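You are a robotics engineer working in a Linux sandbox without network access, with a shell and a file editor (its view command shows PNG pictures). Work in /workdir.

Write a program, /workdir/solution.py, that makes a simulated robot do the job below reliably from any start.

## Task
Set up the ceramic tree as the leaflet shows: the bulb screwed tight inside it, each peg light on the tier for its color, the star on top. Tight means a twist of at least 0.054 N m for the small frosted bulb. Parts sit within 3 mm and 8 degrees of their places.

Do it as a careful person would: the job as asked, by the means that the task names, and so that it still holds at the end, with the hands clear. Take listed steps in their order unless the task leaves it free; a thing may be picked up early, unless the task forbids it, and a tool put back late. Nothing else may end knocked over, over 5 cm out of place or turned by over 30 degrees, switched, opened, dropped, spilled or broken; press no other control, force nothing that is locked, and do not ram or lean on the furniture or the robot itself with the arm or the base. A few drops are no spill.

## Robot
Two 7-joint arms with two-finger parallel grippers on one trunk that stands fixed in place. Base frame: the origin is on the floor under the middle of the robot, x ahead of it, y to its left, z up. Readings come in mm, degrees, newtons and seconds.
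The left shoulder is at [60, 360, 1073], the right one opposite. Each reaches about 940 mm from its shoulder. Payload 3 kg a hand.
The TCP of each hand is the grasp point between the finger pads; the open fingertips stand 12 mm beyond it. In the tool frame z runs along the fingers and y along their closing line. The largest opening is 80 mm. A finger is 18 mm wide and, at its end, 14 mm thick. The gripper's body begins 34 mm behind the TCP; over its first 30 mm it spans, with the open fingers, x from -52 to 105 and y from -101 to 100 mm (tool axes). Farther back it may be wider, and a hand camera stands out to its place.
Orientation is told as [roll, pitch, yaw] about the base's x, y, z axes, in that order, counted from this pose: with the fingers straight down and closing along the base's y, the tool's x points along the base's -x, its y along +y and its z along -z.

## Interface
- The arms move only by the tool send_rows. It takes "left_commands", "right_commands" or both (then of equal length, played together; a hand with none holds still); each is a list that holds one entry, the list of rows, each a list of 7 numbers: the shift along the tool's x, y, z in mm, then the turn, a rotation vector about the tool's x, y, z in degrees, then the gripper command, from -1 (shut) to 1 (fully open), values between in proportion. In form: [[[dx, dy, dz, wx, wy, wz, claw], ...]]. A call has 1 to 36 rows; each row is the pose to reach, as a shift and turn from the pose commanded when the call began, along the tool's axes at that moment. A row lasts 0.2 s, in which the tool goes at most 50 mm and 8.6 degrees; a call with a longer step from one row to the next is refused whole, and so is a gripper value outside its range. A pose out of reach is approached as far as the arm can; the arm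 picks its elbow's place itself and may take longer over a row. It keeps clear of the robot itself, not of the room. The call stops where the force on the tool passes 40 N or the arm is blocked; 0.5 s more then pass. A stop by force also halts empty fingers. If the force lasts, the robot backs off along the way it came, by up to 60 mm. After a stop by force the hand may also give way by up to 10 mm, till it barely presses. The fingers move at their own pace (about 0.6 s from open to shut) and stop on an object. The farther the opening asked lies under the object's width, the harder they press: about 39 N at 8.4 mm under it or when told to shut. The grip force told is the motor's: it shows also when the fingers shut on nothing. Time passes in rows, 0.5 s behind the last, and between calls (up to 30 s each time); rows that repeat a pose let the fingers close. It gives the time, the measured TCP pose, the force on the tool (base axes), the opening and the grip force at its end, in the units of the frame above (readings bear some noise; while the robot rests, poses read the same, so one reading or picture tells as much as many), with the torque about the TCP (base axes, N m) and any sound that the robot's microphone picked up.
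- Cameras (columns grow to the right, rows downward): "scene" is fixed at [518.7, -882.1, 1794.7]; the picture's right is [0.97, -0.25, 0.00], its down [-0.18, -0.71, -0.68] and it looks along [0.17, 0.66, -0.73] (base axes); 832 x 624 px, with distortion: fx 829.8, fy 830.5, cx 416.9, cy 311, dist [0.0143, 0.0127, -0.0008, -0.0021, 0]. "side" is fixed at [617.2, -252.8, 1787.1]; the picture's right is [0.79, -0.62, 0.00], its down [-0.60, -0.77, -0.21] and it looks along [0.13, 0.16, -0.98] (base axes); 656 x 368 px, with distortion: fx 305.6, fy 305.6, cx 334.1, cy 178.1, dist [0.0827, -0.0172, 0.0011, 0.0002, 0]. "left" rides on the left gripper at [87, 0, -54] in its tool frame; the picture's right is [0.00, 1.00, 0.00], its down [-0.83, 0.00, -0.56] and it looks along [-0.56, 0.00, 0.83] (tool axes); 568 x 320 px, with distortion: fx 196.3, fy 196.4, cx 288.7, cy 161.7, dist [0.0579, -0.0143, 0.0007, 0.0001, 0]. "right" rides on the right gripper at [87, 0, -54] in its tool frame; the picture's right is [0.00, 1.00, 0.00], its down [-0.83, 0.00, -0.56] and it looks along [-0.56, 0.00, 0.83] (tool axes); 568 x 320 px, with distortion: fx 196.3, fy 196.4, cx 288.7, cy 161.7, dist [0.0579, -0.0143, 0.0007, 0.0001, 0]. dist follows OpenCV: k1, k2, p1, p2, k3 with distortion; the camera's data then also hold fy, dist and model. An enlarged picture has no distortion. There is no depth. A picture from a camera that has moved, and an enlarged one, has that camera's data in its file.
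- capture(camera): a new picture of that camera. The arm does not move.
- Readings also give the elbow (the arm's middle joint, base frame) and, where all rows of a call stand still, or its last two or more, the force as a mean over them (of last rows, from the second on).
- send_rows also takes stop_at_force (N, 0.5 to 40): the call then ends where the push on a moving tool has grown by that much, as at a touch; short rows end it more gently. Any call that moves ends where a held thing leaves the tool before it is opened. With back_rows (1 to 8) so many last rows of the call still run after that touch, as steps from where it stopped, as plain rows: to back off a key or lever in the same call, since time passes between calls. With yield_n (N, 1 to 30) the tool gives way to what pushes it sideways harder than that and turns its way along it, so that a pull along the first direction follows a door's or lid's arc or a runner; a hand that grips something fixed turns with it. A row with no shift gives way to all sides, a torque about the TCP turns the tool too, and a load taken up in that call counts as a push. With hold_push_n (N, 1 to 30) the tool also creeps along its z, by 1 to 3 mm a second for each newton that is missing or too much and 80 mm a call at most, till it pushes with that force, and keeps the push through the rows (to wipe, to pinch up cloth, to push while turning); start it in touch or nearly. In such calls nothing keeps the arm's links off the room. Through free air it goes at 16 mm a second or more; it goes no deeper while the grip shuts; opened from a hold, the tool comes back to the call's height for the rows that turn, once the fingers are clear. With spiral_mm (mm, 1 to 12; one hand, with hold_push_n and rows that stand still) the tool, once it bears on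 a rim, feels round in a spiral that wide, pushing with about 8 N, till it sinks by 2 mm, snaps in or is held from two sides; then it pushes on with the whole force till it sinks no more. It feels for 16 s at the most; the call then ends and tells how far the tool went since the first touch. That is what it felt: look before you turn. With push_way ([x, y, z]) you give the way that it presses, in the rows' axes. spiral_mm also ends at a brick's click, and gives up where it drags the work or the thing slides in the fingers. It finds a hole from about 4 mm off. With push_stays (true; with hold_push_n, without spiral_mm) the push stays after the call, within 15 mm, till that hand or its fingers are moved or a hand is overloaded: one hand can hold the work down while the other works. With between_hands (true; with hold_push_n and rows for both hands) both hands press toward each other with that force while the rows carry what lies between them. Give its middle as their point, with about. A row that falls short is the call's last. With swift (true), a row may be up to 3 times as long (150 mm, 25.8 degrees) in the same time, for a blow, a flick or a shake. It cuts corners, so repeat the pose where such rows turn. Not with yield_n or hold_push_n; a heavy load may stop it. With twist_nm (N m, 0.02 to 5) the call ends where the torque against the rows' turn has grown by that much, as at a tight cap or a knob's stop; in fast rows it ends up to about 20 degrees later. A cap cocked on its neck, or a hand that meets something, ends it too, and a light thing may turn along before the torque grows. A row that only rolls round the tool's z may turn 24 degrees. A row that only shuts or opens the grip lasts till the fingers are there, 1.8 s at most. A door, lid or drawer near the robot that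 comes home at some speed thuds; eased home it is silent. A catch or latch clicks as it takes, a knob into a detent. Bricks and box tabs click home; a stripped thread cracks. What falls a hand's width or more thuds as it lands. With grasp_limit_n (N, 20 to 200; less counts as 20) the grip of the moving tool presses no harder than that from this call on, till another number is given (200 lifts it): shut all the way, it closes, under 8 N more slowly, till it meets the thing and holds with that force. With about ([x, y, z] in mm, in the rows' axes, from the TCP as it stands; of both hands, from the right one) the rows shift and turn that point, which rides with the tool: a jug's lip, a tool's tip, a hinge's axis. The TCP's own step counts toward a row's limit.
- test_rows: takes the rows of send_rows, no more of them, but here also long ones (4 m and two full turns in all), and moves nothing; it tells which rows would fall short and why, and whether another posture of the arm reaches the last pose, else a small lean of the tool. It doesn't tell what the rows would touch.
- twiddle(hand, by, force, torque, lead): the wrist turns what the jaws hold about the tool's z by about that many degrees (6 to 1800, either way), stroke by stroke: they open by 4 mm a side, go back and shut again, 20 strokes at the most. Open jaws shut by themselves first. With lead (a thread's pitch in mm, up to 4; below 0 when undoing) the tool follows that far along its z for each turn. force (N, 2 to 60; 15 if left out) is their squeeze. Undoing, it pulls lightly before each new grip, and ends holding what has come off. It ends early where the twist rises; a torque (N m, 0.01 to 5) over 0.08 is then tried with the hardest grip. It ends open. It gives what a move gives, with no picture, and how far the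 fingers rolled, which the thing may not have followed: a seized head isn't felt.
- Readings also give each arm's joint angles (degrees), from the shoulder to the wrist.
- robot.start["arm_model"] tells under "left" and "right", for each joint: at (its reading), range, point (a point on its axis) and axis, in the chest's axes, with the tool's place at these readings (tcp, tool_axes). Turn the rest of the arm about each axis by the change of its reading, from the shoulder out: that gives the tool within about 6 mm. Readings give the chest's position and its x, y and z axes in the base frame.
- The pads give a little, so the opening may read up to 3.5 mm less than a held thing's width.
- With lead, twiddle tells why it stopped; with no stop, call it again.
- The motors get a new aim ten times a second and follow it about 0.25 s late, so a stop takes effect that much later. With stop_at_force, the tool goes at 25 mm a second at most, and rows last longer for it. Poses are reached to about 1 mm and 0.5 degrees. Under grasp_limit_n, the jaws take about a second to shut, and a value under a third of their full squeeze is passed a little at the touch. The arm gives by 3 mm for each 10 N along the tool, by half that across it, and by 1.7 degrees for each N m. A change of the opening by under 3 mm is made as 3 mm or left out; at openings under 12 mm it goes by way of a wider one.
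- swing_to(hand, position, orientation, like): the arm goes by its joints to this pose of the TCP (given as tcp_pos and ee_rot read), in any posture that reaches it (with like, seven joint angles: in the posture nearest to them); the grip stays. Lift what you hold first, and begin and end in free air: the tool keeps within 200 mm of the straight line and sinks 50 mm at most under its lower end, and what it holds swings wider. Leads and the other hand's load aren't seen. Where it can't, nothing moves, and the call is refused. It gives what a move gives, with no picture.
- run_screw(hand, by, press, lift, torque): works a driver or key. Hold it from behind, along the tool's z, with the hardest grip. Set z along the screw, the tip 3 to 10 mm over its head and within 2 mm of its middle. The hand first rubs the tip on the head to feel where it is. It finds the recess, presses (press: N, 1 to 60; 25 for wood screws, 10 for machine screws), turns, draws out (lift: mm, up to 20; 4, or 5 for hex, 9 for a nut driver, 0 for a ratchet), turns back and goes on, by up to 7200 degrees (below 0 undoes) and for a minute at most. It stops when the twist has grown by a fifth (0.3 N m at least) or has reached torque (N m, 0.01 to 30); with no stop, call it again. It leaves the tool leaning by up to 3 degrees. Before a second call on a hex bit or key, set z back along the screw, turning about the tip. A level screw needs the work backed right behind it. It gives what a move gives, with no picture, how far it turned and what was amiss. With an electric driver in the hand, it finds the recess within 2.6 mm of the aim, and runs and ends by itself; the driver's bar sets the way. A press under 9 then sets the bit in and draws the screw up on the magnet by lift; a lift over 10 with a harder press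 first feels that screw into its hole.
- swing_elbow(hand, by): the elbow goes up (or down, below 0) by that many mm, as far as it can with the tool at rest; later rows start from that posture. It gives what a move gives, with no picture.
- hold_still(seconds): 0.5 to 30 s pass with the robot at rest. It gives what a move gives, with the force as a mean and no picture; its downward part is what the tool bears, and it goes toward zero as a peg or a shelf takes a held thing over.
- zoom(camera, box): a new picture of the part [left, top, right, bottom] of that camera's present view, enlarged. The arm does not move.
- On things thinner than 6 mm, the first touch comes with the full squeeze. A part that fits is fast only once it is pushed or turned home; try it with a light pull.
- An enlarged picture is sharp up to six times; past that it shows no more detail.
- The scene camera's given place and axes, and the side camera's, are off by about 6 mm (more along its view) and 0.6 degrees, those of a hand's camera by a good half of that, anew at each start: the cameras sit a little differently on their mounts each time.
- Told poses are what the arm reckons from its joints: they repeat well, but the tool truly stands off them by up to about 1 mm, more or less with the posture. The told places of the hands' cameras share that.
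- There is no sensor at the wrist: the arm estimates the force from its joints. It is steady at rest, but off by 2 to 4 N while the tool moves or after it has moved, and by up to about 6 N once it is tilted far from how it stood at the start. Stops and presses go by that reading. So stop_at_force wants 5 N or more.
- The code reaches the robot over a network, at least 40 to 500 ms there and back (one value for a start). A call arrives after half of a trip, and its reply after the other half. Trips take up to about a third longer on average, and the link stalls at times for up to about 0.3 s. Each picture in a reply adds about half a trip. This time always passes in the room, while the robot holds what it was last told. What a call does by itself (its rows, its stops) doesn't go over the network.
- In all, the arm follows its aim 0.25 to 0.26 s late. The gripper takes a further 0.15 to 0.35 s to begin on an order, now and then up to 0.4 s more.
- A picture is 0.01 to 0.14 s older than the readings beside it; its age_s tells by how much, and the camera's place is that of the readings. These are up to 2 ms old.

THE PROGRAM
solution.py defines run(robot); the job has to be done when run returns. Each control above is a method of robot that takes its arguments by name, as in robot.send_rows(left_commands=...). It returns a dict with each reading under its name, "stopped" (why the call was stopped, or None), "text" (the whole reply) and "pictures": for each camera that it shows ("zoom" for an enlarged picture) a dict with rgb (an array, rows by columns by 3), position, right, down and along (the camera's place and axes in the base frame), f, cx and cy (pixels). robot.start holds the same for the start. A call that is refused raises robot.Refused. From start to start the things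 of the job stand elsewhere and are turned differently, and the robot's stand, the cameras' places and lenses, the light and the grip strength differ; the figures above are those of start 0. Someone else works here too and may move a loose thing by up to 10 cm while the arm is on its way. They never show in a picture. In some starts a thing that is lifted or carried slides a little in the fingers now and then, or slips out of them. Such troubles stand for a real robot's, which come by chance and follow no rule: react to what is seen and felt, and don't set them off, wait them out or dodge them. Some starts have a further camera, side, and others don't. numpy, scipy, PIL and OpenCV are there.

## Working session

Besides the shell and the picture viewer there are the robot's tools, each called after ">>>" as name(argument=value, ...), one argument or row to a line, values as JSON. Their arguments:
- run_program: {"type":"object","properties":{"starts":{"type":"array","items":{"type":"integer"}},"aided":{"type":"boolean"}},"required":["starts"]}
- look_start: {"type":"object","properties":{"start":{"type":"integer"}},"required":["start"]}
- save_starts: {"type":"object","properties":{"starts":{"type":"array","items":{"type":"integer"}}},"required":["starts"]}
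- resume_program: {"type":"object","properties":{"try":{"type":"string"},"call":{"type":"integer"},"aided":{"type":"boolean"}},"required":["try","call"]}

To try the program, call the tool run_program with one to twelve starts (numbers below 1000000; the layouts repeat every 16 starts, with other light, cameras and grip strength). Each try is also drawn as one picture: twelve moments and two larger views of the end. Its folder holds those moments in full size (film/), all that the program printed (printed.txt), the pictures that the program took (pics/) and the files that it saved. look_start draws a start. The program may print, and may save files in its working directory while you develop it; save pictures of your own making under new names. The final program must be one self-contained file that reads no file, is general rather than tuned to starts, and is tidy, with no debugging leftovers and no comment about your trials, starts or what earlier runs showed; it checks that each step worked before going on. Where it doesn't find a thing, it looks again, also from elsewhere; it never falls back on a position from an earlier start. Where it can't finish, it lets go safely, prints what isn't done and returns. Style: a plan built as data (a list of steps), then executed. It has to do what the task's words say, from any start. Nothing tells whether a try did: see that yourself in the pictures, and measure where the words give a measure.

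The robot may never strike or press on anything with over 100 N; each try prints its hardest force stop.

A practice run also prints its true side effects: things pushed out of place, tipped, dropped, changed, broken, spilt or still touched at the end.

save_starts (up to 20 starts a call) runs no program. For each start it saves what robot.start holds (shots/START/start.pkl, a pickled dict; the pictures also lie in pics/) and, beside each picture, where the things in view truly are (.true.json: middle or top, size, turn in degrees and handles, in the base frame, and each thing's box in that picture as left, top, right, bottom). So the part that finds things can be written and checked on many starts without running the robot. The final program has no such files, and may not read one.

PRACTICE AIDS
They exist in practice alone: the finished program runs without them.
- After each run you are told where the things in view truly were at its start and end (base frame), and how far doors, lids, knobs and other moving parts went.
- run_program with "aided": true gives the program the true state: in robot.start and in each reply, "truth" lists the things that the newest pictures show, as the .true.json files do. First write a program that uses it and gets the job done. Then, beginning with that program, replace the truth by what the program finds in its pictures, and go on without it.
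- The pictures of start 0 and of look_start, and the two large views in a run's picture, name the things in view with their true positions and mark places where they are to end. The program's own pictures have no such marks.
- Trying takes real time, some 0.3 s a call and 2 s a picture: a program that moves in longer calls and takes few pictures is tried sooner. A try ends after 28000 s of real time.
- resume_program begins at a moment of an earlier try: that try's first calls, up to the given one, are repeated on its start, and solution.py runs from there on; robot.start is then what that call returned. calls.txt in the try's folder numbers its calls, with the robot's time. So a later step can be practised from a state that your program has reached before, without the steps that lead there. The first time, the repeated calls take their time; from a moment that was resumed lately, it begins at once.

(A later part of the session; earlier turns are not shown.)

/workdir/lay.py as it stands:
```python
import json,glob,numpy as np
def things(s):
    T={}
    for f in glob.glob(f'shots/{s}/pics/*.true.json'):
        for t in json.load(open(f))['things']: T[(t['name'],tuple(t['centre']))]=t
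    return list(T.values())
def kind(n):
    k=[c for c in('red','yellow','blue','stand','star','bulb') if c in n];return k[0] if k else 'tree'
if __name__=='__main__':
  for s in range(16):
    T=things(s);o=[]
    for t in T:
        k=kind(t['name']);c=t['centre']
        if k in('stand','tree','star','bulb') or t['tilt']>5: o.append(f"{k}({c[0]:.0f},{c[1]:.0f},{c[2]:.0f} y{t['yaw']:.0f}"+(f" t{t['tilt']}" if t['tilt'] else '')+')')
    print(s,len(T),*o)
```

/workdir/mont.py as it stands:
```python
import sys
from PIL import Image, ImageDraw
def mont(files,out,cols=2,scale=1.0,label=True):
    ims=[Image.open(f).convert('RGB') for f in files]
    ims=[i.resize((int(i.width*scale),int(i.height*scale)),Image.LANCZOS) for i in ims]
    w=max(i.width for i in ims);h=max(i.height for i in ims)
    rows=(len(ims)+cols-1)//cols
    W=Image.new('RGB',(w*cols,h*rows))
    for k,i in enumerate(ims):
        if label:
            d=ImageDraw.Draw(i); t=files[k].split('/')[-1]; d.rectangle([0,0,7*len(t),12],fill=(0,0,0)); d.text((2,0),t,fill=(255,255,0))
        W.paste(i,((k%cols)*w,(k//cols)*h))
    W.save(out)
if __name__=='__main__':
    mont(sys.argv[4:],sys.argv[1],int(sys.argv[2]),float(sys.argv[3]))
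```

```bash
cd /workdir && cat src/e_plan.py src/f_scene.py
```

```text
# ------------------------------------------------------------------------------------------------ grips

@dataclass(eq=False)
class Grip:
    """A way to hold a part: `tool` is the tool's pose in the part's frame."""
    tool: np.ndarray
    width: float
    handicap: float = 0.0
    direct: bool = True     # whether the part can go to its seat in this grip
    skew: float = 0.0       # by how much the closing fingers turn a lying part
    air: float = 12.0

    @property
    def opening(self):
        return self.width + self.air + 0.4 * abs(self.skew)

    @property
    def approach(self):
        return swivelled(self.tool, self.skew)


def hold(lean, height, ahead=0.0, spin=0.0, flipped=False):
    """The fingers lean toward the part's axis, which passes `ahead` of the TCP; the camera is low unless flipped."""
    return frame(yaw=spin) @ tool_frame((-ahead, 0, height), (0, -lean, 0)) @ frame(yaw=180 * flipped)


def swivelled(tool, turn, slope=0.0):
    """A hold on a lying part, turned about the vertical."""
    pivot = tool[2, 3] * UP
    return frame(pivot, roll=turn, pitch=slope) @ shifted(tool, -pivot)


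def hold_lying(lean, height, radius, flipped=False):
    """A hold in which the fingertips stay just over what the part lies on."""
    tip = 9.5 * np.sin(np.radians(lean)) + 6.5 * abs(np.cos(np.radians(lean))) + 2.5
    return hold(lean, height, tip + 1 - 0.87 * radius, flipped=flipped)


def standing_grips(width, height):
    grips = [Grip(hold(lean, height, 5), width, handicap) for lean, handicap in ((26, 0), (31, 0.2), (20, 0.3))]
    return grips + [Grip(hold(lean, height, min(lean, 5), flipped=True), width, 0.6 + lean / 100, False)
                    for lean in (0, 25, 35, 45)]


def lying_grips(radius, length, necks):
    """Grips across a lying round part at its (height, width) necks, of which the first is the best, and end to end."""
    grips = [Grip(hold_lying(lean, necks[0][0], radius), necks[0][1], 0.8 + abs(lean - 53) / 60) for lean in (45, 53, 60)]
    for lean, flipped in itertools.product(range(50, 131, 20), (False, True)):
        handicap = 1 + abs(lean - 90) / 100
        grips += [Grip(hold_lying(lean, height, radius, flipped), width, handicap + 0.7 * rank + abs(skew) / 15, False, skew, 10)
                  for rank, (height, width) in enumerate(necks) for skew in range(-30, 31, 15)]
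        grips += [Grip(swivelled(hold_lying(lean, length / 2, radius, flipped), 90, slope), length, handicap + 0.9, False)
                  for slope in (0, -4, 4)]
    return grips


@dataclass
class Handling:
    standing: list  # grips
    lying: list
    force: float
    lift: float     # how far it is raised before it is carried
    hover: float    # how far above its seat it is aimed
    drop: float     # how far above its seat it is let go
    speed: float
    round: bool = True

    def grips(self, upright, direct):
        grips = self.standing if upright else self.standing + self.lying
        return sorted((grip for grip in grips if grip.direct or not direct), key=lambda grip: grip.handicap)


PEG_HANDLING = Handling(standing_grips(11.6, 26), lying_grips(5.9, 39, [(21, 11.6)]), 20, 46, STEM + 4, 2.5, 30)
HANDLING = {
    **{colour: PEG_HANDLING for colour in PEG_COLOURS},
    "bulb": Handling(standing_grips(22, 33), lying_grips(11, 53, [(31, 22), (7, 11.4)]),
                     20, 46, SOCKET_TOP - BULB_LOOSE + 4, 0.5, 30),
    "star": Handling([Grip(hold(lean, 39, 0, spin, flipped), 8, lean / 80 + 0.2 * flipped, air=16)
                      for lean in (0, 15, 25) for spin in (0, 180) for flipped in (False, True)],
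                     [Grip(hold(45, 44, 10.5, spin), 41, 1.0) for spin in (90, -90)], 20, 40, STEM + 4, 1.5, 25, False),
    "stand": Handling([Grip(hold(lean, height, flipped=flipped), 22, lean / 100 + 0.1 * flipped)
                       for lean, height in ((0, 48), (15, 49.5), (22, 50), (30, 50.2), (38, 50.2))
                       for flipped in (False, True)], [], 200, 12, 12, 0, 18),
    "tree": Handling([Grip(hold(0, 197, spin=spin), 18, air=18) for spin in range(0, 360, 30)], [],
                     200, 12, 63, 0, 16, False),
}
SCREW_GRIP = Grip(hold(0, 33), 22, air=14)


def equal_poses(part):
    """The poses that look like the part's; in the first, a round part's x axis points down."""
    if not HANDLING[part.kind].round:
        return part.pose[None]
    return part.pose @ frame(yaw=bearing(-part.pose[2])) @ SPINS


# ------------------------------------------------------------------------------------------------ free space

ROOMY = 12.0    # a gap that needs no care


def gripper_boxes(grip):
    """(corner, corner, rounding) of boxes that hold the gripper, with some air, while its fingers move."""
    inner, outer = grip.width / 2, grip.opening / 2
    boxes = [((-9, inner, -6), (9, outer + 15, 12), 2.5), ((-11, inner + 9, -34), (11, outer + 27, -6), 2.0)]
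    boxes += [(np.multiply(low, (1, -1, 1)), np.multiply(high, (1, -1, 1)), edge) for low, high, edge in boxes]
    return boxes + [((-23, -104, -62), (23, 104, -31), 8.0), ((-33, -105, -118), (33, 105, -56), 10.0),
                    ((-56, -16, -94), (-25, 16, -48), 3.0)]


WRIST_BALLS = np.array([(95, 0, -69, 27), (45, 0, -90, 14), (65, 0, -82, 14), (0, 0, -150, 60), (0, 0, -210, 70)], float)


class Space:
    """The room that is left between some parts, the ground and the far end of the work place."""

    def __init__(self, ground, parts):
        self.ground = ground
        self.balls = np.vstack([ground.balls(), *(part.balls() for part in parts)])
        self.index = cKDTree(self.balls[:, :3])

    def room(self, points):
        """The level distance from the points to the nearest thing."""
        return np.min(cdist(points[:, :2], self.balls[:, :2]) - self.balls[:, 3], axis=1)

    def gaps(self, tools, centres, radii, half=np.zeros(3)):
        """For each tool pose, the narrowest gap round its rounded boxes, which lie along the tool's axes."""
        count, flat = centres.shape[1], centres.reshape(-1, 3)
        pairs = cKDTree(flat).sparse_distance_matrix(self.index, norm(half) + radii.max() + 9 + ROOMY,
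                                                     output_type="ndarray")
        owner, balls = pairs["i"] // count, self.balls[pairs["j"]]
        local = np.einsum("nk,nkj->nj", balls[:, :3] - flat[pairs["i"]], tools[owner, :3, :3])
        extent = (np.abs(tools[:, :3, :3]) @ half)[:, None] + radii[:, None]
        height = centres[..., 2] - extent[..., 2] - self.ground.height
        behind = self.ground.far_end + 0.25 * height - centres[..., 0] - extent[..., 0]
        gaps = np.minimum(height, behind).min(1).clip(max=ROOMY)
        np.minimum.at(gaps, owner, norm(np.maximum(np.abs(local) - half, 0), axis=1) - radii[pairs["i"] % count] - balls[:, 3])
        return gaps

    def ball_gaps(self, tools, balls):
        return self.gaps(tools, carry(tools, balls[:, :3]), balls[:, 3])

    def arm_gaps(self, hand, grip, tools):
        wrist, elbow = hand.joints(tools)
        forearm = wrist[:, None] + unit(elbow - wrist)[:, None] * np.array([0, 70, 140, 210])[:, None]
        gaps = [self.gaps(tools, forearm, np.full(4, 75.0)), self.ball_gaps(tools, WRIST_BALLS)]
        for low, high, edge in gripper_boxes(grip):
            gaps.append(self.gaps(tools, carry(tools, [np.add(low, high) / 2]), np.array([edge]),
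                                  np.abs(np.subtract(high, low)) / 2 - edge))
        return np.min(gaps, axis=0)

    def cost(self, hand, grip, tools, stops, load=None):
        """What it costs to pass the stops (back, rise) at each of these tool poses; `load` is held at the last."""
        paths = np.stack([backed(tools, *stop) for stop in stops], axis=1)
        cost = hand.strain(paths).max(1)
        cost[(np.abs(tools[:, 2, 1]) > 0.14) | (tools[:, 2, 2] > -0.45)] = np.inf
        live = np.isfinite(cost)
        if live.any():
            gaps = self.arm_gaps(hand, grip, paths[live].reshape(-1, 4, 4)).reshape(-1, len(stops)).min(1)
            if load is not None:
                gaps = np.minimum(gaps, self.ball_gaps(paths[live, -1], load) + 2)
            cost[live] += np.where(gaps > 0.3, (1 - gaps / ROOMY) ** 2, np.inf)
        return cost

    def route(self, hand, grip, start, end, load=None):
        """The stops of a short and low way between two tool poses that keeps clear of things; None if there is none."""
        low = min(start[2, 3], end[2, 3])
        for rise, pull in sorted(itertools.product((0, 20, 45, 80, 130, 190, 260, 330), (0, 60, 130, 200)),
                                 key=lambda option: option[0] + 1.5 * option[1]):
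            vias = [shifted(tool, max(low + rise - tool[2, 3], 0) * UP
                            + pull * unit((hand.shoulder - place_of(tool)) * [1, 1, 0])) for tool in (start, end)]
            tools = np.vstack([start[None], hand.path([start, *vias, end], 12, 6)])
            wrong = ~np.isfinite(hand.strain(tools))
            if wrong[np.argmin(wrong):-1].any():
                continue
            gaps = self.arm_gaps(hand, grip, tools)
            if load is not None:
                gaps = np.minimum(gaps, self.ball_gaps(tools, load))
            need = [min(gaps[k], 4) - 1 + 0.15 * norm(place_of(tools) - place_of(tools[k]), axis=1) for k in (0, -1)]
            if np.all(gaps >= np.min(need, axis=0).clip(max=9)):
                return [via for via, tool in zip(vias, (start, end)) if norm(via - tool) > 1] + [end]
        return None


# ------------------------------------------------------------------------------------------------ planning

COUNTS = {"star": 1, "bulb": 1, **{tier.colour: tier.holes for tier in TIERS[:3]}}
LOOKS = (80.0, 25.0)        # how far back from its grip a part is looked at
OVERVIEW = (22.0, 42.0)     # how far back from and above its aim a seat is first looked at
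RETREAT = 55.0


@dataclass(eq=False)
class Move:
    """A planned transfer; `pose` is the part's present pose, spun as the grip needs it."""
    hand: Hand
    part: Part
    grip: Grip
    pose: np.ndarray
    goal: np.ndarray
    base: Part
    cost: float

    @property
    def hover(self):
        return hover_over(self.part, self.base)


def hover_over(part, base):
    if part.base is not None:
        return 5.0
    return HANDLING[part.kind].hover if base else 12.0


class Scene:
    """What is known about the things on the table, and which moves that allows."""

    def __init__(self, hands):
        self.hands, self.parts, self.ground = hands, [], None

    def one(self, kind):
        for part in self.parts:
            if part.kind == kind:
                return part
        raise Trouble(f"no {kind} is in sight")

    def loose(self, *kinds):
        return [part for part in self.parts if part.kind in kinds and part.base is None]

    def riders(self, part):
        return [rider for other in self.parts if other.base is part for rider in (other, *self.riders(other))]

    def set_pose(self, part, pose):
        for rider in self.riders(part):
            rider.pose = pose @ inv(part.pose) @ rider.pose
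        part.pose = pose

    def level(self, height):
        """Sets the table's height, and lets the parts that lie about there rest on it or on a board."""
        self.ground.height = height
        for part in self.parts:
            for rise in (0,) if part.upright else (0, BOARD_LOW, BOARD_HIGH):
                if part.base is None and abs(height + rise - part.lowest()) < 4.4:
                    self.set_pose(part, shifted(part.pose, (height + rise - part.lowest()) * UP))

    @contextmanager
    def supposing(self, poses=(), without=()):
        """For a while, some parts are elsewhere and others are gone."""
        before = [(part, part.pose) for part in self.parts]
        for part, pose in poses:
            self.set_pose(part, pose)
        self.parts = [part for part in self.parts if part not in without]
        try:
            yield
        finally:
            self.parts = [part for part, _ in before]
            for part, pose in before:
                part.pose = pose

    def space(self, carried=None):
        """The space among the parts; for a carried part, without it, what it bears and what it turns in."""
        gone = [carried, *self.riders(carried)] if carried else []
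        if carried and carried.kind == "tree" and carried.base:
            gone += [carried.base, *self.riders(carried.base)]
        return Space(self.ground, [part for part in self.parts if part not in gone])

    def seats(self, kind):
        """The part that takes one of this kind, and the poses in it that are still free."""
        if kind == "bulb":
            return self.one("stand"), self.one("stand").pose @ frame(BULB_LOOSE * UP) @ SPINS
        if kind == "tree":
            return self.one("stand"), self.one("stand").pose @ frame(TREE_SEAT * UP) @ SPINS[::2]
        tree, tier = self.one("tree"), next(tier for tier in TIERS if tier.colour == kind)
        taken = [place_of(inv(tree.pose) @ part.pose) for part in self.riders(tree)]
        feet = [foot for foot in tier.mouths() - STEM * UP if all(norm(foot - other) > 15 for other in taken)]
        if kind == "star":
            return tree, tree.pose @ frame(feet[0]) @ SPINS[::12]
        return tree, tree.pose @ np.array([frame(foot, yaw=bearing(-foot) + aside)
                                           for foot in feet for aside in range(-45, 46, 15)])

    @staticmethod
    def pick_costs(space, hand, grip, kind, poses):
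        lift = HANDLING[kind].lift
        stops = [(back, 0) for back in (80, 55, 30, 15, 0)] + [(0, lift / 2), (0, lift)]
        return space.cost(hand, grip, poses @ grip.approach, stops, load_balls(kind, inv(grip.tool)))

    @staticmethod
    def place_costs(space, hand, grip, kind, goals, hover):
        stops = [(RETREAT, 0), (RETREAT / 2, 0), (0, 0), (0, hover / 2), (0, hover)]
        if kind not in ("tree", "stand"):
            stops += [np.multiply(OVERVIEW, share) + (0, hover) for share in (0.5, 1)]
        return space.cost(hand, grip, goals @ grip.tool, stops, load_balls(kind, inv(grip.tool)))

    def holds(self, part, direct=True):
        """Yields, the better grips first, each (hand, grip, poses, costs) with which the part can be picked up."""
        space, poses = self.space(part), equal_poses(part)
        for grip in HANDLING[part.kind].grips(part.upright, direct):
            for hand in self.hands:
                costs = self.pick_costs(space, hand, grip, part.kind, poses)
                if np.isfinite(costs).any():
                    yield hand, grip, poses[np.isfinite(costs)], costs[np.isfinite(costs)]

    def ready(self, part):
        """Whether the part can be picked up so that it can go straight to its seat."""
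        return any(costs.min() < 2 for _, _, _, costs in self.holds(part))

    def moves(self, part, goals, base=None):
        """The ways to bring a part to one of the goals, the best first."""
        space, found = self.space(part), []
        for hand, grip, poses, picks in self.holds(part, direct=base is not None):
            if found and grip.handicap > min(move.cost for move in found):
                break
            places = self.place_costs(space, hand, grip, part.kind, goals, hover_over(part, base))
            turns = hand.roll(poses @ grip.approach)[:, None] - hand.roll(goals @ grip.tool)
            costs = grip.handicap + picks[:, None] + places + np.abs(turns) / 500
            for pick, place in zip(*np.unravel_index(np.argsort(costs, axis=None)[:3], costs.shape)):
                if np.isfinite(costs[pick, place]):
                    found.append(Move(hand, part, grip, poses[pick], goals[place], base, costs[pick, place]))
        return sorted(found, key=lambda move: move.cost)

    def way(self, move):
        """All stops of a move from where its hand is now; None if things are in the way."""
        hand, grip, part = move.hand, move.grip, move.part
        take, give = move.pose @ grip.approach, move.goal @ grip.tool
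        lifted, aimed = backed(take, rise=lift_of(move)), first_aim(give, part.kind, move.hover)
        there = self.space().route(hand, grip, hand.tool, backed(take, LOOKS[0]))
        over = there and self.space(part).route(hand, grip, lifted, aimed, load_balls(part.kind, inv(grip.tool)))
        return over and [*there, take, lifted, *over, give, backed(give, RETREAT)]

    def best_turn(self, parts):
        """The pose of the tree on its stand at which the most seats for these parts can be reached; None if no seat."""
        tree, kind = self.one("tree"), parts[0].kind
        usable = {}
        for part in parts:
            for hand, grip, _, costs in self.holds(part):
                usable.setdefault((hand, part.upright), grip)

        def merit(pose):
            with self.supposing([(tree, pose)]):
                space, (_, seats) = self.space(), self.seats(kind)
                costs = np.min([self.place_costs(space, hand, grip, kind, seats, STEM + 4)
                                for (hand, _), grip in usable.items()], axis=0)
                _, holes = np.unique(place_of(seats).round(), axis=0, return_inverse=True)
            return sum(max(0.0, 1 - costs[holes == hole].min() / 5) for hole in set(holes))

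        poses = frame(place_of(tree.pose), yaw=yaw_of(tree.base.pose)) @ SPINS[::2]
        turns = np.abs(wrapped(yaw_of(poses) - yaw_of(tree.pose)))
        merits = np.array([merit(pose) if usable and turn > 15 else 0 for pose, turn in zip(poses, turns)])
        return poses[np.argmax(merits - turns / 2000)] if merits.max() > 0 else None

    def finished(self, site):
        """Supposes the stand at the site with the tree on it, unless the tree is on its stand already."""
        stand, tree = self.one("stand"), self.one("tree")
        return self.supposing([] if tree.base else [(stand, frame(site)), (tree, frame(site + TREE_SEAT * UP))])

    def screw_moves(self):
        """The ways to take the bulb from above with room to turn it, the best first."""
        bulb, found = self.one("bulb"), []
        space, poses = self.space(bulb), frame(place_of(bulb.pose)) @ SPINS
        for hand in self.hands:
            costs = space.cost(hand, SCREW_GRIP, poses @ SCREW_GRIP.tool, [(80, 0), (40, 0), (0, 0), (-8, 0)])
            costs = np.max([np.roll(costs, step) for step in range(-1, 11)], axis=0)
            found += [Move(hand, bulb, SCREW_GRIP, pose, pose, None, cost)
                      for pose, cost in zip(poses, costs) if np.isfinite(cost)]
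        return sorted(found, key=lambda move: move.cost)

    def suits(self, site):
        """Whether the whole job can be done with the stand at this site, once the small parts are out of the way."""
        stand, tree, bulb, star = (self.one(kind) for kind in ("stand", "tree", "bulb", "star"))
        with self.supposing(without=self.loose(*PEG_COLOURS)):
            with self.supposing([(stand, frame(site)), (bulb, frame(site + BULB_LOOSE * UP))]):
                if not (self.screw_moves() and self.moves(tree, self.seats("tree")[1], stand)):
                    return False
                with self.finished(site):
                    if not self.ready(star):
                        return False
            with self.supposing(without=[bulb]):
                return norm(site - place_of(stand.pose)) < 10 or bool(self.moves(stand, frame(site) @ SPINS))

    def spots(self, step):
        """Places all over the table, with their level distances from the shoulders."""
        spots = lattice((220, step), (480, step), (0, 1)) + [self.hands[0].shoulder[0] + 620, 0, self.ground.height]
        return spots, cdist(spots[:, :2], [hand.shoulder[:2] for hand in self.hands])

    def choose_site(self):
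        """A place for the stand that both arms can work at, with as few small parts to clear away as can be."""
        stand, small = self.one("stand"), self.loose("bulb", *PEG_COLOURS)
        spots, reach = self.spots(10)
        spots[np.argmin(norm(spots - place_of(stand.pose), axis=1))] = place_of(stand.pose)
        good = (reach.min(1) < 765) & (reach.max(1) < 860) & (self.ground.inside(spots) > 80)
        spots, reach = spots[good], reach[good]
        with self.supposing(without=[stand, *self.riders(stand), *small]):
            room = self.space().room(spots)
        offsets = np.array([part.middle for part in small]).reshape(-1, 1, 3)[..., :2] - spots[:, :2]
        gaps = norm(offsets, axis=2)
        cost = np.sum((gaps < 108) + 0.6 * ((gaps < 200) & (offsets[..., 0] > 20)), axis=0)
        cost += np.maximum(reach - 720, 0).sum(1) / 100 + np.maximum(90 - room, 0) / 20
        cost += norm(spots - place_of(stand.pose), axis=1) > 1
        for k in [k for k in np.argsort(cost) if room[k] > 71][:60]:
            if self.suits(spots[k]):
                return spots[k]
        raise Trouble("there is no room for the stand")

    def parking_moves(self, part, site, avoid=()):
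        """The ways to set a small part down, as it stands or lies, where it will be ready for the tree."""
        spots, reach = self.spots(20)
        good = (reach.min(1) < 790) & (self.ground.inside(spots) > 35) & (norm(spots - site, axis=1) > 125)
        spots, reach = spots[good], reach[good]
        room = self.space(part).room(spots)
        cost = norm(spots - part.middle, axis=1) / 200 + np.maximum(60 - room, 0) / 15 + np.maximum(reach.min(1) - 720, 0) / 50
        for place in (part.middle, *avoid):
            cost += np.maximum(110 - norm(spots - place, axis=1), 0) / 20
        rest = np.eye(4) if part.upright else frame(pitch=90) @ frame(-part.shape.middle * UP)
        rest = shifted(rest, -lowest_point(rest, part.shape.balls) * UP)
        for k in [k for k in np.argsort(cost) if room[k] > 32][:25]:
            goals = frame(spots[k]) @ SPINS @ rest
            with self.finished(site):
                space = self.space(part)
                later = np.min([self.pick_costs(space, hand, grip, part.kind, goals) for hand in self.hands
                                for grip in HANDLING[part.kind].grips(part.upright, True)], axis=0)
            moves = self.moves(part, goals[later < 1.6]) if later.min() < 1.6 else []
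            if moves:
                return moves
        return []


def load_balls(kind, grasp):
    """The balls of a held part in the tool's frame."""
    return Part(kind, grasp).balls()


def lift_of(move):
    return move.hover if move.part.base else HANDLING[move.part.kind].lift


def first_aim(give, kind, hover):
    """Where the carrying ends: over the goal for the big parts, with a view of it for the small ones."""
    return backed(give, rise=hover) if kind in ("tree", "stand") else backed(give, OVERVIEW[0], OVERVIEW[1] + hover)
```

```bash
cd /workdir && cat src/g_job.py
```

```text
# ------------------------------------------------------------------------------------------------ the job

# Where the left hand takes its overviews, as (x, y, z, pitch, yaw) from under its shoulder; the right one mirrors them.
# Each further round is gone through only if the rounds before it did not show all parts.
OVERVIEWS = [
    [(540, -30, 27, 0, 0), (540, -250, 27, 0, 0), (670, -160, 7, 12, 0)],
    [(640, 80, 27, 0, -50), (660, -300, 17, -12, -35), (480, -140, 27, 8, 0)],
]


class Job:
    def __init__(self, robot):
        self.hands = [Hand(robot, name) for name in ("left", "right")]
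        self.scene = Scene(self.hands)
        self.site = None
        self.surveyed = self.tight = self.inspected = False

    # .......................................................................................... getting about

    def travel(self, hand, tool):
        load = load_balls(hand.load.kind, hand.grasp) if hand.load else None
        if self.scene.ground is None:
            stops = [tool]
        else:
            stops = self.scene.space(hand.load).route(hand, hand.grip, hand.tool, tool, load)
        if stops is None:
            raise Trouble("there is no free way")
        hand.move(*stops, speed=HANDLING[hand.load.kind].speed if hand.load else 45)

    def go_home(self, hand):
        if norm(hand.tool - hand.home) > 5:
            self.travel(hand, hand.home)
            hand.ease_posture()

    def make_way_for(self, hand):
        for other in self.hands:
            if other is not hand:
                self.go_home(other)

    # .......................................................................................... seeing

    def calibrate(self):
        """Raises both hands over everything and finds how their cameras sit."""
        for hand in self.hands:
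            hand.opening = 50
            hand.move(shifted(hand.tool, max(hand.home[2, 3] - hand.tool[2, 3], 0) * UP), hand.home)
            hand.ease_posture()
        for hand in self.hands:
            for tool in self.overviews(hand, OVERVIEWS[0] + OVERVIEWS[1]):
                hand.move(tool)
                if hand.calibrate():
                    break
            self.go_home(hand)

    @staticmethod
    def overviews(hand, places):
        return [tool_frame(hand.shoulder + [x, y * hand.side, z], (0, pitch, yaw * hand.side))
                for x, y, z, pitch, yaw in places]

    def survey(self):
        """Finds all parts anew, and looks from more places as long as one is missing."""
        views = []
        for places in OVERVIEWS:
            for hand in self.hands:
                self.make_way_for(hand)
                for tool in self.overviews(hand, places):
                    self.travel(hand, tool)
                    views.append(hand.zoom(WIDE_BOX))
            if self.identify(views):
                break
        self.surveyed = self.scene.ground is not None

    def identify(self, views):
        """Brings the scene up to date with the overviews, and tells whether they show all parts."""
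        scene = self.scene
        stands = [] if any(part.kind == "tree" and part.base for part in scene.parts) else search(
            "stand", 1, views, [], (600, 900) if scene.ground is None else scene.ground.height + np.array([-6, 15]))
        if scene.ground is None and not stands:
            return False
        table = stands[0].pose[2, 3] if scene.ground is None else scene.ground.height
        tree = search_tree(views, table + np.array([0, BOARD_LOW, TREE_SEAT]), stands)
        if tree is None:
            return False
        self.renew(stands, tree, views, table)
        scene.parts = [part for part in scene.parts if part.base or part.kind not in COUNTS]
        for floors in ((-6, 28), (28, 200)):
            for kind, count in COUNTS.items():
                missing = count - sum(part.kind == kind for part in scene.parts)
                scene.parts += search(kind, missing, views, scene.parts, table + np.array(floors))
        if scene.ground is None:
            lows = [part.lowest() for part in scene.parts if abs(part.lowest() - table) < 7]
            scene.ground = Ground(views, scene.parts, (table + np.median(lows)) / 2)
        scene.level(scene.ground.height)
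        return len(scene.parts) == 2 + sum(COUNTS.values())

    def renew(self, stands, tree, views, table):
        """Takes over newly found poses of the stand and the tree, with all that is set into them."""
        scene = self.scene
        if not scene.parts:
            scene.parts = [*stands, tree]
        stand, known = scene.one("stand"), scene.one("tree")
        if scene.riders(known) and abs(wrapped(yaw_of(tree.pose) - yaw_of(known.pose))) > 90:
            tree.pose = tree.pose @ frame(yaw=180)
        known.base = stand if abs(tree.pose[2, 3] - table - TREE_SEAT) < 4.5 else None
        if known.base:
            scene.set_pose(stand, shifted(stand.pose, (place_of(tree.pose) - place_of(stand.pose)) * [1, 1, 0]))
        elif stands and tree.pose[2, 3] < table + 20:
            scene.set_pose(stand, dots_turn(views, stands[0].pose))
        scene.set_pose(known, tree.pose)

    def locate(self, part, views, reach=4.0):
        """Corrects a part's pose from close views."""
        if part.kind == "tree":
            play = (reach / 2, reach / 2, 1.5, 0.4, 0.4, 1.5)
        else:
            lean = 0 if part.upright else 6
            play = (reach / 2, reach / 2, reach / 2, lean, lean, 3 * (part.kind == "star"))
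        pose, agreed = fit_part(views, part, play, reach, self.scene.parts)
        if agreed < 0.5:
            raise Trouble(f"the {part.kind} part is not where it was")
        self.scene.set_pose(part, pose)

    def check_load(self, hand, view):
        """Corrects how the held part lies in the fingers."""
        part = Part(hand.load.kind, view.tool @ hand.grasp)
        play = (0.7, 0.3, 0.7, 1, 1, 1) if part.kind != "tree" else (0.7, 0.5, 0.7, 0.5, 0.5, 1)
        pose, agreed = fit_part([view], part, play, 2.0, self.scene.riders(hand.load), True, view.tool[:3, :3])
        if agreed < 0.5:
            raise Trouble(f"the {part.kind} part has slid in the fingers")
        hand.grasp = inv(view.tool) @ pose

    @staticmethod
    def look_at(hand, part, pose, margin):
        balls = part.shape.balls
        return hand.look(carry(pose, balls[balls[:, 2] > 30, :3] if part.kind == "stand" else balls[:, :3]), margin)

    # .......................................................................................... handling

    def reach_for(self, move):
        """Brings the open fingers round a part, looking twice on the way."""
        hand, part, grip, views = move.hand, move.part, move.grip, []
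        if part.kind == "stand" or part.base and part.kind != "tree":
            spin = inv(part.pose) @ move.pose
        else:
            part.pose, spin = move.pose, np.eye(4)
        hand.grip, hand.opening = grip, grip.opening
        for back in LOOKS:
            tool = backed(part.pose @ spin @ grip.approach, back)
            if views:
                hand.move(tool, speed=25)
            else:
                self.travel(hand, tool)
            views.append(self.look_at(hand, part, part.pose, 8))
            self.locate(part, views, 5.0 if len(views) == 1 else 2.5)
        hand.move(part.pose @ spin @ grip.approach, speed=10)
        return spin

    def pick(self, move):
        hand, part, grip, scene = move.hand, move.part, move.grip, self.scene
        spin = self.reach_for(move)
        hand.set_fingers(0, grasp_limit_n=HANDLING[part.kind].force)
        if not grip.width - 3.5 < hand.width < grip.width + 3 + abs(grip.skew) / 8:
            raise Trouble(f"the fingers missed the {part.kind} part")
        if abs(part.lowest() - scene.ground.height) < 4.4 and part.upright:
            scene.level((scene.ground.height + part.lowest()) / 2)
        hand.load, hand.source = part, (hand.tool, part.pose)
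        hand.grasp = inv(spin @ grip.tool) if grip.skew else inv(hand.tool) @ part.pose
        hand.move(backed(hand.tool, rise=lift_of(move)), speed=10)
        return spin

    def put(self, hand, goal, base, hover):
        """Carries the held part to its goal, aims by sight, lowers it and lets it go."""
        part, scene, views = hand.load, self.scene, []
        handling = HANDLING[part.kind]
        anchor = base if base and part.kind != "tree" else Part("stand", np.eye(4))
        seat = inv(anchor.pose) @ goal

        def give():
            return anchor.pose @ seat @ inv(hand.grasp)

        self.travel(hand, first_aim(give(), part.kind, hover))
        for _ in range(2 if anchor is base else 1):
            if views:
                hand.move(backed(give(), rise=hover), speed=20)
            around = carry(anchor.pose @ seat, ring(25, STEM, 6))
            views.append(hand.look(np.vstack([around, *Part(part.kind, hand.tool @ hand.grasp).hulls()]), 6))
            self.check_load(hand, views[-1])
            if anchor is base:
                self.locate(base, views, 3.0)
        hand.move(backed(give(), rise=hover), speed=20, rest=1)
        hand.move(backed(give(), rise=handling.drop if base else -0.5), speed=6 if hover > 20 else 3)
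        scene.set_pose(part, anchor.pose @ seat)
        self.let_go(hand)
        return part

    def let_go(self, hand):
        hand.load = None
        hand.set_fingers(hand.grip.opening)
        hand.move(backed(hand.tool, RETREAT), speed=20)

    def check_seat(self, hand, part, base):
        """Makes sure by sight that a part just let go rests where it should."""
        view = self.look_at(hand, part, part.pose, 12)
        part.base = base
        lean = 0.6 if part.kind in ("tree", "stand") else 3
        pose, agreed = fit_part([view], part, (1, 1, 3, lean, lean, 2), 3.0, self.scene.parts)
        error = inv(part.pose) @ pose
        if agreed < 0.45 or base and (norm(place_of(error)) > 3 or tilt_of(error) > 8):
            part.base = None
            raise Trouble(f"the {part.kind} part does not rest where it should")
        if part.kind == "tree":
            self.scene.set_pose(part, pose)

    def choose(self, moves):
        """The first of the moves that has a free way and that the arm can follow."""
        for move in moves[:8]:
            self.make_way_for(move.hand)
            way = self.scene.way(move)
            if way and move.hand.can_follow(way):
                return move
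        return None

    def transfer(self, moves):
        """Carries out the best of the moves, and tells whether there was one."""
        move = self.choose(moves)
        if move is None:
            return False
        hover, seat = move.hover, inv(move.base.pose) @ move.goal if move.base else None
        level = self.scene.ground.height
        spin = self.pick(move)
        if move.base is None:
            goal = shifted(move.goal, (self.scene.ground.height - level) * UP)
        elif move.part.base:
            goal = shifted(move.goal, place_of(move.part.pose) - place_of(move.goal))
        else:
            goal = move.base.pose @ seat
        self.put(move.hand, goal @ inv(spin), move.base, hover)
        self.check_seat(move.hand, move.part, move.base)
        return True

    def park(self, part, avoid=()):
        return self.transfer(self.scene.parking_moves(part, self.site, avoid))

    def unblock(self, part, places, possible):
        """Parks a small part that keeps something from being possible, and tells whether it did."""
        small = [other for other in self.scene.loose("bulb", *PEG_COLOURS) if other is not part]
        small.sort(key=lambda other: min(norm(other.middle - place) for place in places))
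        for count in range(1, min(len(small), 6) + 1):
            with self.scene.supposing(without=small[:count]):
                if not possible():
                    continue
            return any(self.park(other, places) for other in reversed(small[:count]))
        return False

    def recover(self):
        """Puts back what is held, frees the hands and has the table surveyed again."""
        self.surveyed = self.inspected = False
        for hand in self.hands:
            if hand.load and hand.width > 3:
                with suppress(Trouble):
                    self.put_back(hand)
            hand.load = None
            if norm(hand.tool - hand.home) > 5:
                with suppress(Trouble):
                    hand.set_fingers(max(hand.opening, hand.grip.opening))
                    if hand.tool[2, 3] < hand.home[2, 3] - 60:
                        hand.move(backed(hand.tool, 35), speed=15)

    def put_back(self, hand):
        tool, pose = hand.source
        held = Part(hand.load.kind, tool @ hand.grasp)
        offset = place_of(pose) - place_of(held.pose)
        offset[2] = max(Part(held.kind, pose).lowest() - held.lowest(), 0)
        above = backed(shifted(tool, offset), rise=5 if hand.load.base else HANDLING[held.kind].lift)
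        if norm(place_of(hand.tool) - place_of(above)) > 25:
            hand.move(backed(hand.tool, rise=15), speed=10)
            self.travel(hand, above)
        hand.move(above, shifted(tool, offset), speed=6)

    # .......................................................................................... the steps

    def at_site(self):
        stand = self.scene.one("stand")
        return self.site is not None and norm((self.site - place_of(stand.pose))[:2]) < 12 or self.mounted("tree")

    def mounted(self, kind):
        return sum(part.kind == kind and part.base is not None for part in self.scene.parts) == COUNTS.get(kind, 1)

    def bring_stand(self):
        """Clears a site within reach of both arms and sets the stand there."""
        scene, stand = self.scene, self.scene.one("stand")
        if self.site is None:
            self.site = scene.choose_site()
            return
        self.site[2] = scene.ground.height
        goals = frame(self.site) @ SPINS
        under = [part for part in scene.loose("bulb", *PEG_COLOURS)
                 if cdist(part.balls()[:, :2], self.site[None, :2]).min() < 80]
        if under:
            self.clear(under)
        elif not (any(self.park(part) for part in self.stranded()) or self.transfer(scene.moves(stand, goals))
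                  or self.unblock(stand, [stand.middle, self.site], lambda: scene.moves(stand, goals))):
            self.site = None
            raise Trouble("the stand can't be moved")

    def stranded(self):
        """The pegs that could not be picked up any more once the tree stands at the site."""
        scene, pegs, stranded = self.scene, self.scene.loose(*PEG_COLOURS), []
        with scene.finished(self.site):
            for peg in pegs:
                with scene.supposing(without=[other for other in pegs if other is not peg]):
                    if not scene.ready(peg):
                        stranded.append(peg)
        return stranded

    def clear(self, parts):
        """Parks one of these parts, or else one that is in their way."""
        scene = self.scene
        if not (any(self.park(part) for part in parts) or any(
                self.unblock(part, [part.middle], lambda: any(scene.holds(part, direct=False))) for part in parts)):
            raise Trouble(f"the {parts[0].kind} part can't be picked up")

    def mount(self, kind):
        """Sets one more part of this kind into its seat, or makes that possible."""
        scene = self.scene
        base, seats = scene.seats(kind)
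        parts = sorted(scene.loose(kind), key=lambda part: norm(part.middle - base.middle))
        if not parts:
            raise Trouble(f"no loose {kind} part is in sight")
        if any(self.transfer([move for move in scene.moves(part, seats, base) if move.cost < limit])
               for limit in (3.5,) for part in parts):
            return
        if base.kind == "tree":
            turned = scene.best_turn(parts)
            if turned is not None and self.transfer(scene.moves(base, turned[None], base.base)):
                return
        if any(self.transfer(scene.moves(part, seats, base)) for part in parts):
            return
        if not any(self.unblock(part, [part.middle, base.middle], lambda: scene.moves(part, seats, base)) for part in parts):
            self.clear(parts)

    def mount_tree(self):
        if not any(self.park(part) for part in self.stranded()):
            self.mount("tree")

    def screw_bulb(self):
        """Runs the bulb in, then tightens it with a push that keeps the stand from turning along."""
        scene = self.scene
        stand, bulb = scene.one("stand"), scene.one("bulb")
        moves = scene.screw_moves()
        if not moves:
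            raise Trouble("there is no room to turn the bulb")
        hand = moves[0].hand
        self.make_way_for(hand)
        self.reach_for(moves[0])
        start = hand.tool
        left = (bulb.pose[2, 3] - stand.pose[2, 3] - BULB_HOME) / BULB_LEAD * 360
        for _ in range(4):
            if left > 150:
                reply = hand.call("twiddle", hand=hand.name, by=float(min(left, 1100)), force=12, lead=BULB_LEAD)
                left -= abs(reply["fingers rolled"])
                hand.move(shifted(start, (place_of(hand.tool) - place_of(start)) * UP))
        twist = self.tighten(hand, shifted(start, (stand.pose[2, 3] + BULB_HOME - bulb.pose[2, 3]) * UP))
        scene.set_pose(bulb, stand.pose @ frame(BULB_HOME * UP))
        views = []
        for back in reversed(LOOKS):
            hand.move(backed(start, back), speed=25)
            views.append(self.look_at(hand, stand, stand.pose, 25))
        self.locate(stand, views)
        self.locate(bulb, views, 6.0)
        stand.pose = dots_turn(views, stand.pose)
        if twist < 1.5 * BULB_TWIST or bulb.pose[2, 3] - stand.pose[2, 3] > BULB_HOME + 2.5:
            raise Trouble("the bulb is not tight yet")
        self.tight = True

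    def tighten(self, hand, start):
        """Turns the bulb on till the lightly shut fingers slip, and gives the twist that they had on it."""
        def felt(**options):
            twists = []
            for _ in range(12):
                hand.send([[0, 0, 0, 0, 0, turn, hand.opening / 40 - 1] for turn in (1.5, 3)], **options)
                twists.append(hand.reading("ft_torque")[2])
            return np.mean(twists)

        hand.move(start)
        free, twist = felt(), 0.0
        for _ in range(4):
            hand.move(start)
            hand.set_fingers(0, grasp_limit_n=20)
            hand.send([[0, 0, 0, 0, 0, turn, -1] for turn in range(6, 109, 6)], hold_push_n=7)
            twist = felt(hold_push_n=7) - free
            hand.set_fingers(SCREW_GRIP.opening)
            if twist > 2 * BULB_TWIST:
                break
        return twist

    def finish(self):
        for hand in self.hands:
            self.go_home(hand)


@dataclass
class Step:
    name: str
    done: callable
    act: callable


def run(robot):
    job = Job(robot)
    plan = [
        Step("find the parts", lambda: job.surveyed, job.survey),
        Step("set the stand within reach", job.at_site, job.bring_stand),
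        Step("set the bulb into the socket", lambda: job.mounted("bulb"), lambda: job.mount("bulb")),
        Step("screw the bulb tight", lambda: job.tight, job.screw_bulb),
        Step("set the tree on the stand", lambda: job.mounted("tree"), job.mount_tree),
        *[Step(f"set the {colour} pegs into their tier", lambda colour=colour: job.mounted(colour),
               lambda colour=colour: job.mount(colour)) for colour in PEG_COLOURS],
        Step("set the star on top", lambda: job.mounted("star"), lambda: job.mount("star")),
    ]
    job.calibrate()
    troubles = 0
    for _ in range(120):
        try:
            step = next((step for step in plan if not step.done()), None)
            if step is None or troubles > 6:
                break
            step.act()
        except Trouble as trouble:
            print(f"Trouble: {trouble}")
            troubles += 1
            job.recover()
    job.finish()
```

```bash
cd /workdir && ls && cat mock.py m2.py m3.py && cat mkscenes.py && ls runs | tail -30
```

```text
base.py
d2.py
dump.py
g1.py
g2.py
g3.py
g4.py
g5.py
g6.py
ik.py
lay.py
m2.py
m3.py
m4.py
mkscenes.py
mock.py
mont.py
off.py
p1.py
p2.py
p3.py
p4.py
p5.py
p6.py
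pics
runs
shots
solution.py
src
start0
t1.py
t10.py
t11.py
t12.py
t13.py
t2.py
t3.py
t4.py
t5.py
t6.py
t7.py
t8.py
t9.py
tmp
v0.py
import sys,time,pickle,glob,json
SRC=''.join(open(f).read() for f in sorted(glob.glob('src/*.py')))
exec(SRC)
import lay
np.set_printoptions(precision=1,suppress=True,linewidth=170)
class Mock:
    class Refused(Exception): pass
    def __init__(s,n):
        s.start=pickle.load(open(f'shots/{n}/start.pkl','rb'));s.r={k:v for k,v in s.start.items() if k!='pictures'};s.r['stopped']=None;s.calls=0;s.rows=0
    def send_rows(s,left_commands=None,right_commands=None,**k):
        h='left' if left_commands else 'right';R=np.array((left_commands or right_commands)[0]);assert len(R)<=36
        d=np.diff(np.vstack([np.zeros(7),R]),axis=0);rot=Rotation.from_rotvec(np.vstack([np.zeros(3),R[:,3:6]]),degrees=True)
        assert norm(d[:,:3],axis=1).max()<=50 and np.degrees((rot[:-1].inv()*rot[1:]).magnitude()).max()<=8.6,d
        T=tool_frame(s.r[h+'_tcp_pos'],s.r[h+'_ee_rot']);M=frame(R[-1,:3]);M[:3,:3]=rot[-1].as_matrix();T=T@M
        s.r=dict(s.r);s.r[h+'_tcp_pos']=place_of(T);s.r[h+'_ee_rot']=orientation_of(T);hand=[x for x in s.job.hands if x.name==h][0]
        s.r[h+'_width']=max((R[-1,6]+1)*40,hand.grip.width);s.r[h+'_ft_torque']=[0,0,.2*(R[-1,6]<-.9)];s.calls+=1;s.rows+=len(R);return s.r
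    def test_rows(s,**k): return {}
    def twiddle(s,by,**k): return {**s.r,'fingers rolled':by}
def true_parts(n):
    out=[]
    for t in lay.things(n):
        k=lay.kind(t['name']);c=np.array(t['centre'],float);H={'stand':24,'tree':98.5,'star':29.5,'bulb':26.5}.get(k,19.5)
        if t['tilt']<5: p=frame([*c[:2],t['foot_top_z'][0]],yaw=t['yaw'])
        else: p=frame(c,pitch=t['tilt'],yaw=AXES.get((n,k),0))@frame(-H*UP)
        out.append(Part(k,p))
    return out
if __name__=='__main__':
  SC=pickle.load(open('tmp/scenes.pkl','rb'))
  for n in map(int,sys.argv[1].split(',')):
    rob=Mock(n);t0=time.time();LOG=[]
    oi=Job.__init__
    def init(s,r): oi(s,r);rob.job=s
    Job.__init__=init
    Hand.zoom=lambda s,box:None;Hand.calibrate=lambda s:True
    def identify(s,views):
        if s.scene.parts: return True
        P,G=SC[n];s.scene.parts=[Part(k,p) for k,p in P];g=Ground.__new__(Ground);g.__dict__.update(G);s.scene.ground=g;s.scene.level(g.height);return True
    Job.identify=identify;Job.locate=lambda *a,**k:None;Job.check_load=lambda *a:None;dots_turn=lambda v,p:p
    def cs(s,h,p,b): p.base=b
    Job.check_seat=cs
    op=Job.pick
    def pick(s,m):
        T=m.pose@m.grip.approach;G=m.goal@m.grip.tool
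        LOG.append(f"{m.hand.name[0].upper()}{m.part.kind[:4]}{'>' if m.base else '~'}{m.cost:.1f}")
        if len(sys.argv)>2: print(f'  {time.time()-t0:5.1f}',m.hand.name,m.part.kind,'seat' if m.base else 'PARK',place_of(T),orientation_of(T),'->',place_of(G),orientation_of(G),'%.2f'%m.cost,m.grip.skew)
        return op(s,m)
    Job.pick=pick
    run(rob);Job.pick=op;Job.__init__=oi
    j=rob.job;print(n,'OK' if j.mounted('star') else 'FAIL','site',j.site,'t%.0f'%(time.time()-t0),'calls',rob.calls,'rows',rob.rows,*LOG)
exec(open('mock.py').read().split("if __name__")[0])
SC=pickle.load(open('tmp/scenes.pkl','rb'))
def scene(n):
    rob=Mock(n);j=Job(rob);s=j.scene;P,G=SC[n];s.parts=[Part(k,p) for k,p in P];g=Ground.__new__(Ground);g.__dict__.update(G);s.ground=g;s.level(g.height);return s
def why(s,part,top=14):
    sp=s.space(part);P=equal_poses(part);print(part.kind,part.middle,axis_of(part.pose),'low',part.lowest()-s.ground.height)
    for g in HANDLING[part.kind].grips(part.upright,False)[:top]:
        for h in s.hands:
            T=P@g.approach;ok=(np.abs(T[:,2,1])<=.14)&(T[:,2,2]<=-.45)
            for t in T[ok][:2]:
                path=np.array([backed(t,*x) for x in[(80,0),(30,0),(0,0),(0,46)]])
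                if not np.isfinite(h.strain(path)).all(): continue
                G=[sp.gaps(path,carry(path,[np.add(l,hh)/2]),np.array([e]),np.abs(np.subtract(hh,l))/2-e).min() for l,hh,e in gripper_boxes(g)]
                print(' ',h.name,'%.2f'%g.handicap,g.skew,orientation_of(t),h.strain(path).max().round(2),np.array(G),sp.ball_gaps(path,WRIST_BALLS).min().round(1),sp.arm_gaps(h,g,path))
if __name__=='__main__':
    s=scene(int(sys.argv[1]));why(s,s.one(sys.argv[2]),int(sys.argv[3]));print([(place_of(b[0]),yaw_of(b[0]).round(),b[1],b[2]) for b in s.ground.boards])
exec(open('m2.py').read().split("if __name__=='__main__':\n    s=")[0])
for n in SC:
    s=scene(n)
    for p in s.parts:
        if not p.upright:
            t=time.time();H=list(s.holds(p,False));print(n,p.kind,p.middle,axis_of(p.pose),len(H),'direct',sum(g.direct for _,g,_,_ in H),'%.1fs'%(time.time()-t),*[f'{h.name[0]} {g.handicap:.1f}+{c.min():.1f} w{g.width} s{g.skew};' for h,g,P,c in H[:3]])
from off import *
out={}
for r in RUNS+[f'{p}' for p in sorted(glob.glob('runs/015*'))]:
    r=r.replace('runs/','');V=load(r);W=[v for v in V if v.e['tag']=='wide']
    K=search('stand',1,W,[],(600,900));z=K[0].pose[2,3];K[0].pose=dots_turn(W,K[0].pose);K.append(search_tree(W,[z+9],K))
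    for kind,n in(('star',1),('bulb',1),('red',5),('yellow',4),('blue',3)): K+=search(kind,n,W,K,(z-6,z+28))
    lows=[p.lowest() for p in K if abs(p.lowest()-z)<7];g=Ground(W,K,(z+np.median(lows))/2);print(r,len(K),g.height,g.far_end)
    out[int(r.split('start')[1])%16]=([(p.kind,p.pose) for p in K],g.__dict__)
pickle.dump(out,open('tmp/scenes.pkl','wb'));print(sorted(out))
002_start5
003_start5
004_start5
005_start7
006_start7
007_start7
008_start7
009_start7
010_start7
011_start7
012_start7
013_start0
013_start1
013_start10
013_start14
013_start15
013_start2
013_start21
013_start27
013_start29
013_start4
013_start8
013_start9
```

```bash
cd /workdir && cat lay.py | head -30; python -c "
import lay
for t in lay.things(0)[:30]: print(t)
" | cut -c1-330 | head -12; cat off.py; ls runs/013_start0 runs/013_start0/pics | head -30; head -5 runs/013_start0/calls.txt
```

```text
import json,glob,numpy as np
def things(s):
    T={}
    for f in glob.glob(f'shots/{s}/pics/*.true.json'):
        for t in json.load(open(f))['things']: T[(t['name'],tuple(t['centre']))]=t
    return list(T.values())
def kind(n):
    k=[c for c in('red','yellow','blue','stand','star','bulb') if c in n];return k[0] if k else 'tree'
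if __name__=='__main__':
  for s in range(16):
    T=things(s);o=[]
    for t in T:
        k=kind(t['name']);c=t['centre']
        if k in('stand','tree','star','bulb') or t['tilt']>5: o.append(f"{k}({c[0]:.0f},{c[1]:.0f},{c[2]:.0f} y{t['yaw']:.0f}"+(f" t{t['tilt']}" if t['tilt'] else '')+')')
    print(s,len(T),*o)
{'name': 'white tree stand', 'centre': [854.0, 13.0, 774.0], 'size': [132.0, 132.0, 48.0], 'yaw': 37.0, 'tilt': 0, 'foot_top_z': [750.0, 798.0], 'box': [146, 169, 215, 225]}
{'name': 'green ceramic tree', 'centre': [774.0, 255.0, 857.0], 'size': [172.0, 166.0, 197.0], 'yaw': -95.0, 'tilt': 0, 'foot_top_z': [759.0, 956.0], 'box': [251, 122, 355, 281]}
{'name': 'red peg light', 'centre': [592.0, -281.0, 769.0], 'size': [12.0, 12.0, 39.0], 'yaw': 43.0, 'tilt': 0, 'foot_top_z': [750.0, 789.0]}
{'name': 'red peg light', 'centre': [748.0, -351.0, 769.0], 'size': [12.0, 12.0, 39.0], 'yaw': -145.0, 'tilt': 0, 'foot_top_z': [750.0, 789.0]}
{'name': 'red peg light', 'centre': [851.0, -75.0, 756.0], 'size': [12.0, 12.0, 39.0], 'yaw': -147.0, 'tilt': 95, 'foot_top_z': [746.0, 765.0], 'box': [128, 192, 147, 198]}
{'name': 'red peg light', 'centre': [719.0, -204.0, 780.0], 'size': [12.0, 12.0, 39.0], 'yaw': 178.0, 'tilt': 0, 'foot_top_z': [761.0, 800.0], 'box': [-6, 139, 13, 151]}
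{'name': 'red peg light', 'centre': [840.0, -322.0, 769.0], 'size': [12.0, 12.0, 39.0], 'yaw': 21.0, 'tilt': 0, 'foot_top_z': [750.0, 789.0], 'box': [-6, 190, 10, 203]}
{'name': 'yellow peg light', 'centre': [587.0, -190.0, 769.0], 'size': [12.0, 12.0, 39.0], 'yaw': 150.0, 'tilt': 0, 'foot_top_z': [750.0, 789.0]}
{'name': 'yellow peg light', 'centre': [769.0, -206.0, 780.0], 'size': [12.0, 12.0, 39.0], 'yaw': 178.0, 'tilt': 0, 'foot_top_z': [761.0, 800.0], 'box': [12, 165, 34, 179]}
{'name': 'yellow peg light', 'centre': [681.0, -65.0, 769.0], 'size': [12.0, 12.0, 39.0], 'yaw': -172.0, 'tilt': 0, 'foot_top_z': [750.0, 789.0], 'box': [75, 112, 99, 124]}
{'name': 'yellow peg light', 'centre': [717.0, -254.0, 780.0], 'size': [12.0, 12.0, 39.0], 'yaw': 178.0, 'tilt': 0, 'foot_top_z': [761.0, 800.0]}
{'name': 'blue peg light', 'centre': [661.0, -21.0, 769.0], 'size': [12.0, 12.0, 39.0], 'yaw': 113.0, 'tilt': 0, 'foot_top_z': [750.0, 789.0], 'box': [99, 99, 122, 111]}
import pickle,glob,sys,time
exec(open('src/a_geometry.py').read()+open('src/b_vision.py').read()+(open('src/c_search.py').read() if glob.glob('src/c_search.py') else ''))
from PIL import Image,ImageDraw
from mont import mont
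np.set_printoptions(precision=2,suppress=True,linewidth=170)
def told(p):
    T=np.eye(4);T[:3,:3]=Rotation.from_matrix(np.array([p['right'],p['down'],p['along']],float).T).as_matrix();T[:3,3]=p['position'];return T
def load(run,calib=True):
    L=pickle.load(open(f'runs/{run}/log.pkl','rb'));V=[];M={};G={};C={}
    for h in('left','right'):
        E=[e for e in L if e['cam']==h]
        if not E: continue
        Ts=[inv(tool_frame(e['state'][h+'_tcp_pos'],e['state'][h+'_ee_rot']))@told(e['pic']) for e in E]
        M[h]=np.eye(4);M[h][:3,:3]=Rotation.from_matrix([T[:3,:3] for T in Ts]).mean().as_matrix();M[h][:3,3]=np.median([T[:3,3] for T in Ts],0);C[h]=M[h]
        w=[e for e in E if e['tag']=='wide'] or E;G[h]=(1/table_colour(w[0]['pic']['rgb'].astype(np.float32))).astype(np.float32)
    for e in L:
        h=e['cam']
        if h not in M: V.append(None);continue
        tool=told(e['pic'])@inv(M[h]);v=View(e['pic'],tool@C[h],tool,G[h],e['state'][h+'_width']);v.e=e;v.hand=h
        if e['tag']=='fing' and calib: C[h],v.q=true_mount(v);v.camera=tool@C[h];v.corr=inv(M[h])@C[h]
        V.append(v)
    return V
RUNS=[f'013_start{s}' for s in(0,1,2,4,8,9,10,14,15,21,27,29)]
def show(v,name,edges=(),hulls=(),S=1,pts=()):
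    im=Image.fromarray(v.e['pic']['rgb'] if hasattr(v,'e') else np.clip(v.rgb*140,0,255).astype(np.uint8));im=im.resize((int(im.width*S),int(im.height*S)),Image.LANCZOS);d=ImageDraw.Draw(im)
    for c,P,n in edges:
        for p in v.project(P): d.point(tuple((p+.5)*S),fill=(255,0,255))
    for P in hulls:
        H=cv2.convexHull(v.project(P).astype(np.float32))[:,0];d.polygon([tuple((p+.5)*S) for p in H],outline=(0,255,255))
    for P in pts:
        p=(v.project(np.array(P))+.5)*S;d.ellipse([*(p-1.5),*(p+1.5)],fill=(255,0,0))
    im.save(f'tmp/{name}.png');return f'tmp/{name}.png'
runs/013_start0:
calls.txt
film
film.png
log.pkl
pics
printed.txt
solution.py

runs/013_start0/pics:
000_left.json
000_left.png
000_right.json
000_right.png
000_scene.json
000_scene.png
000_side.json
000_side.png
007_zoom.json
007_zoom.png
008_zoom.json
008_zoom.png
010_zoom.json
010_zoom.png
013_zoom.json
013_zoom.png
016_zoom.json
016_zoom.png
017_zoom.json
017_zoom.png
1 0.8 s send_rows
2 2.5 s send_rows
3 3.9 s send_rows
4 6.1 s send_rows
5 7.7 s send_rows
```

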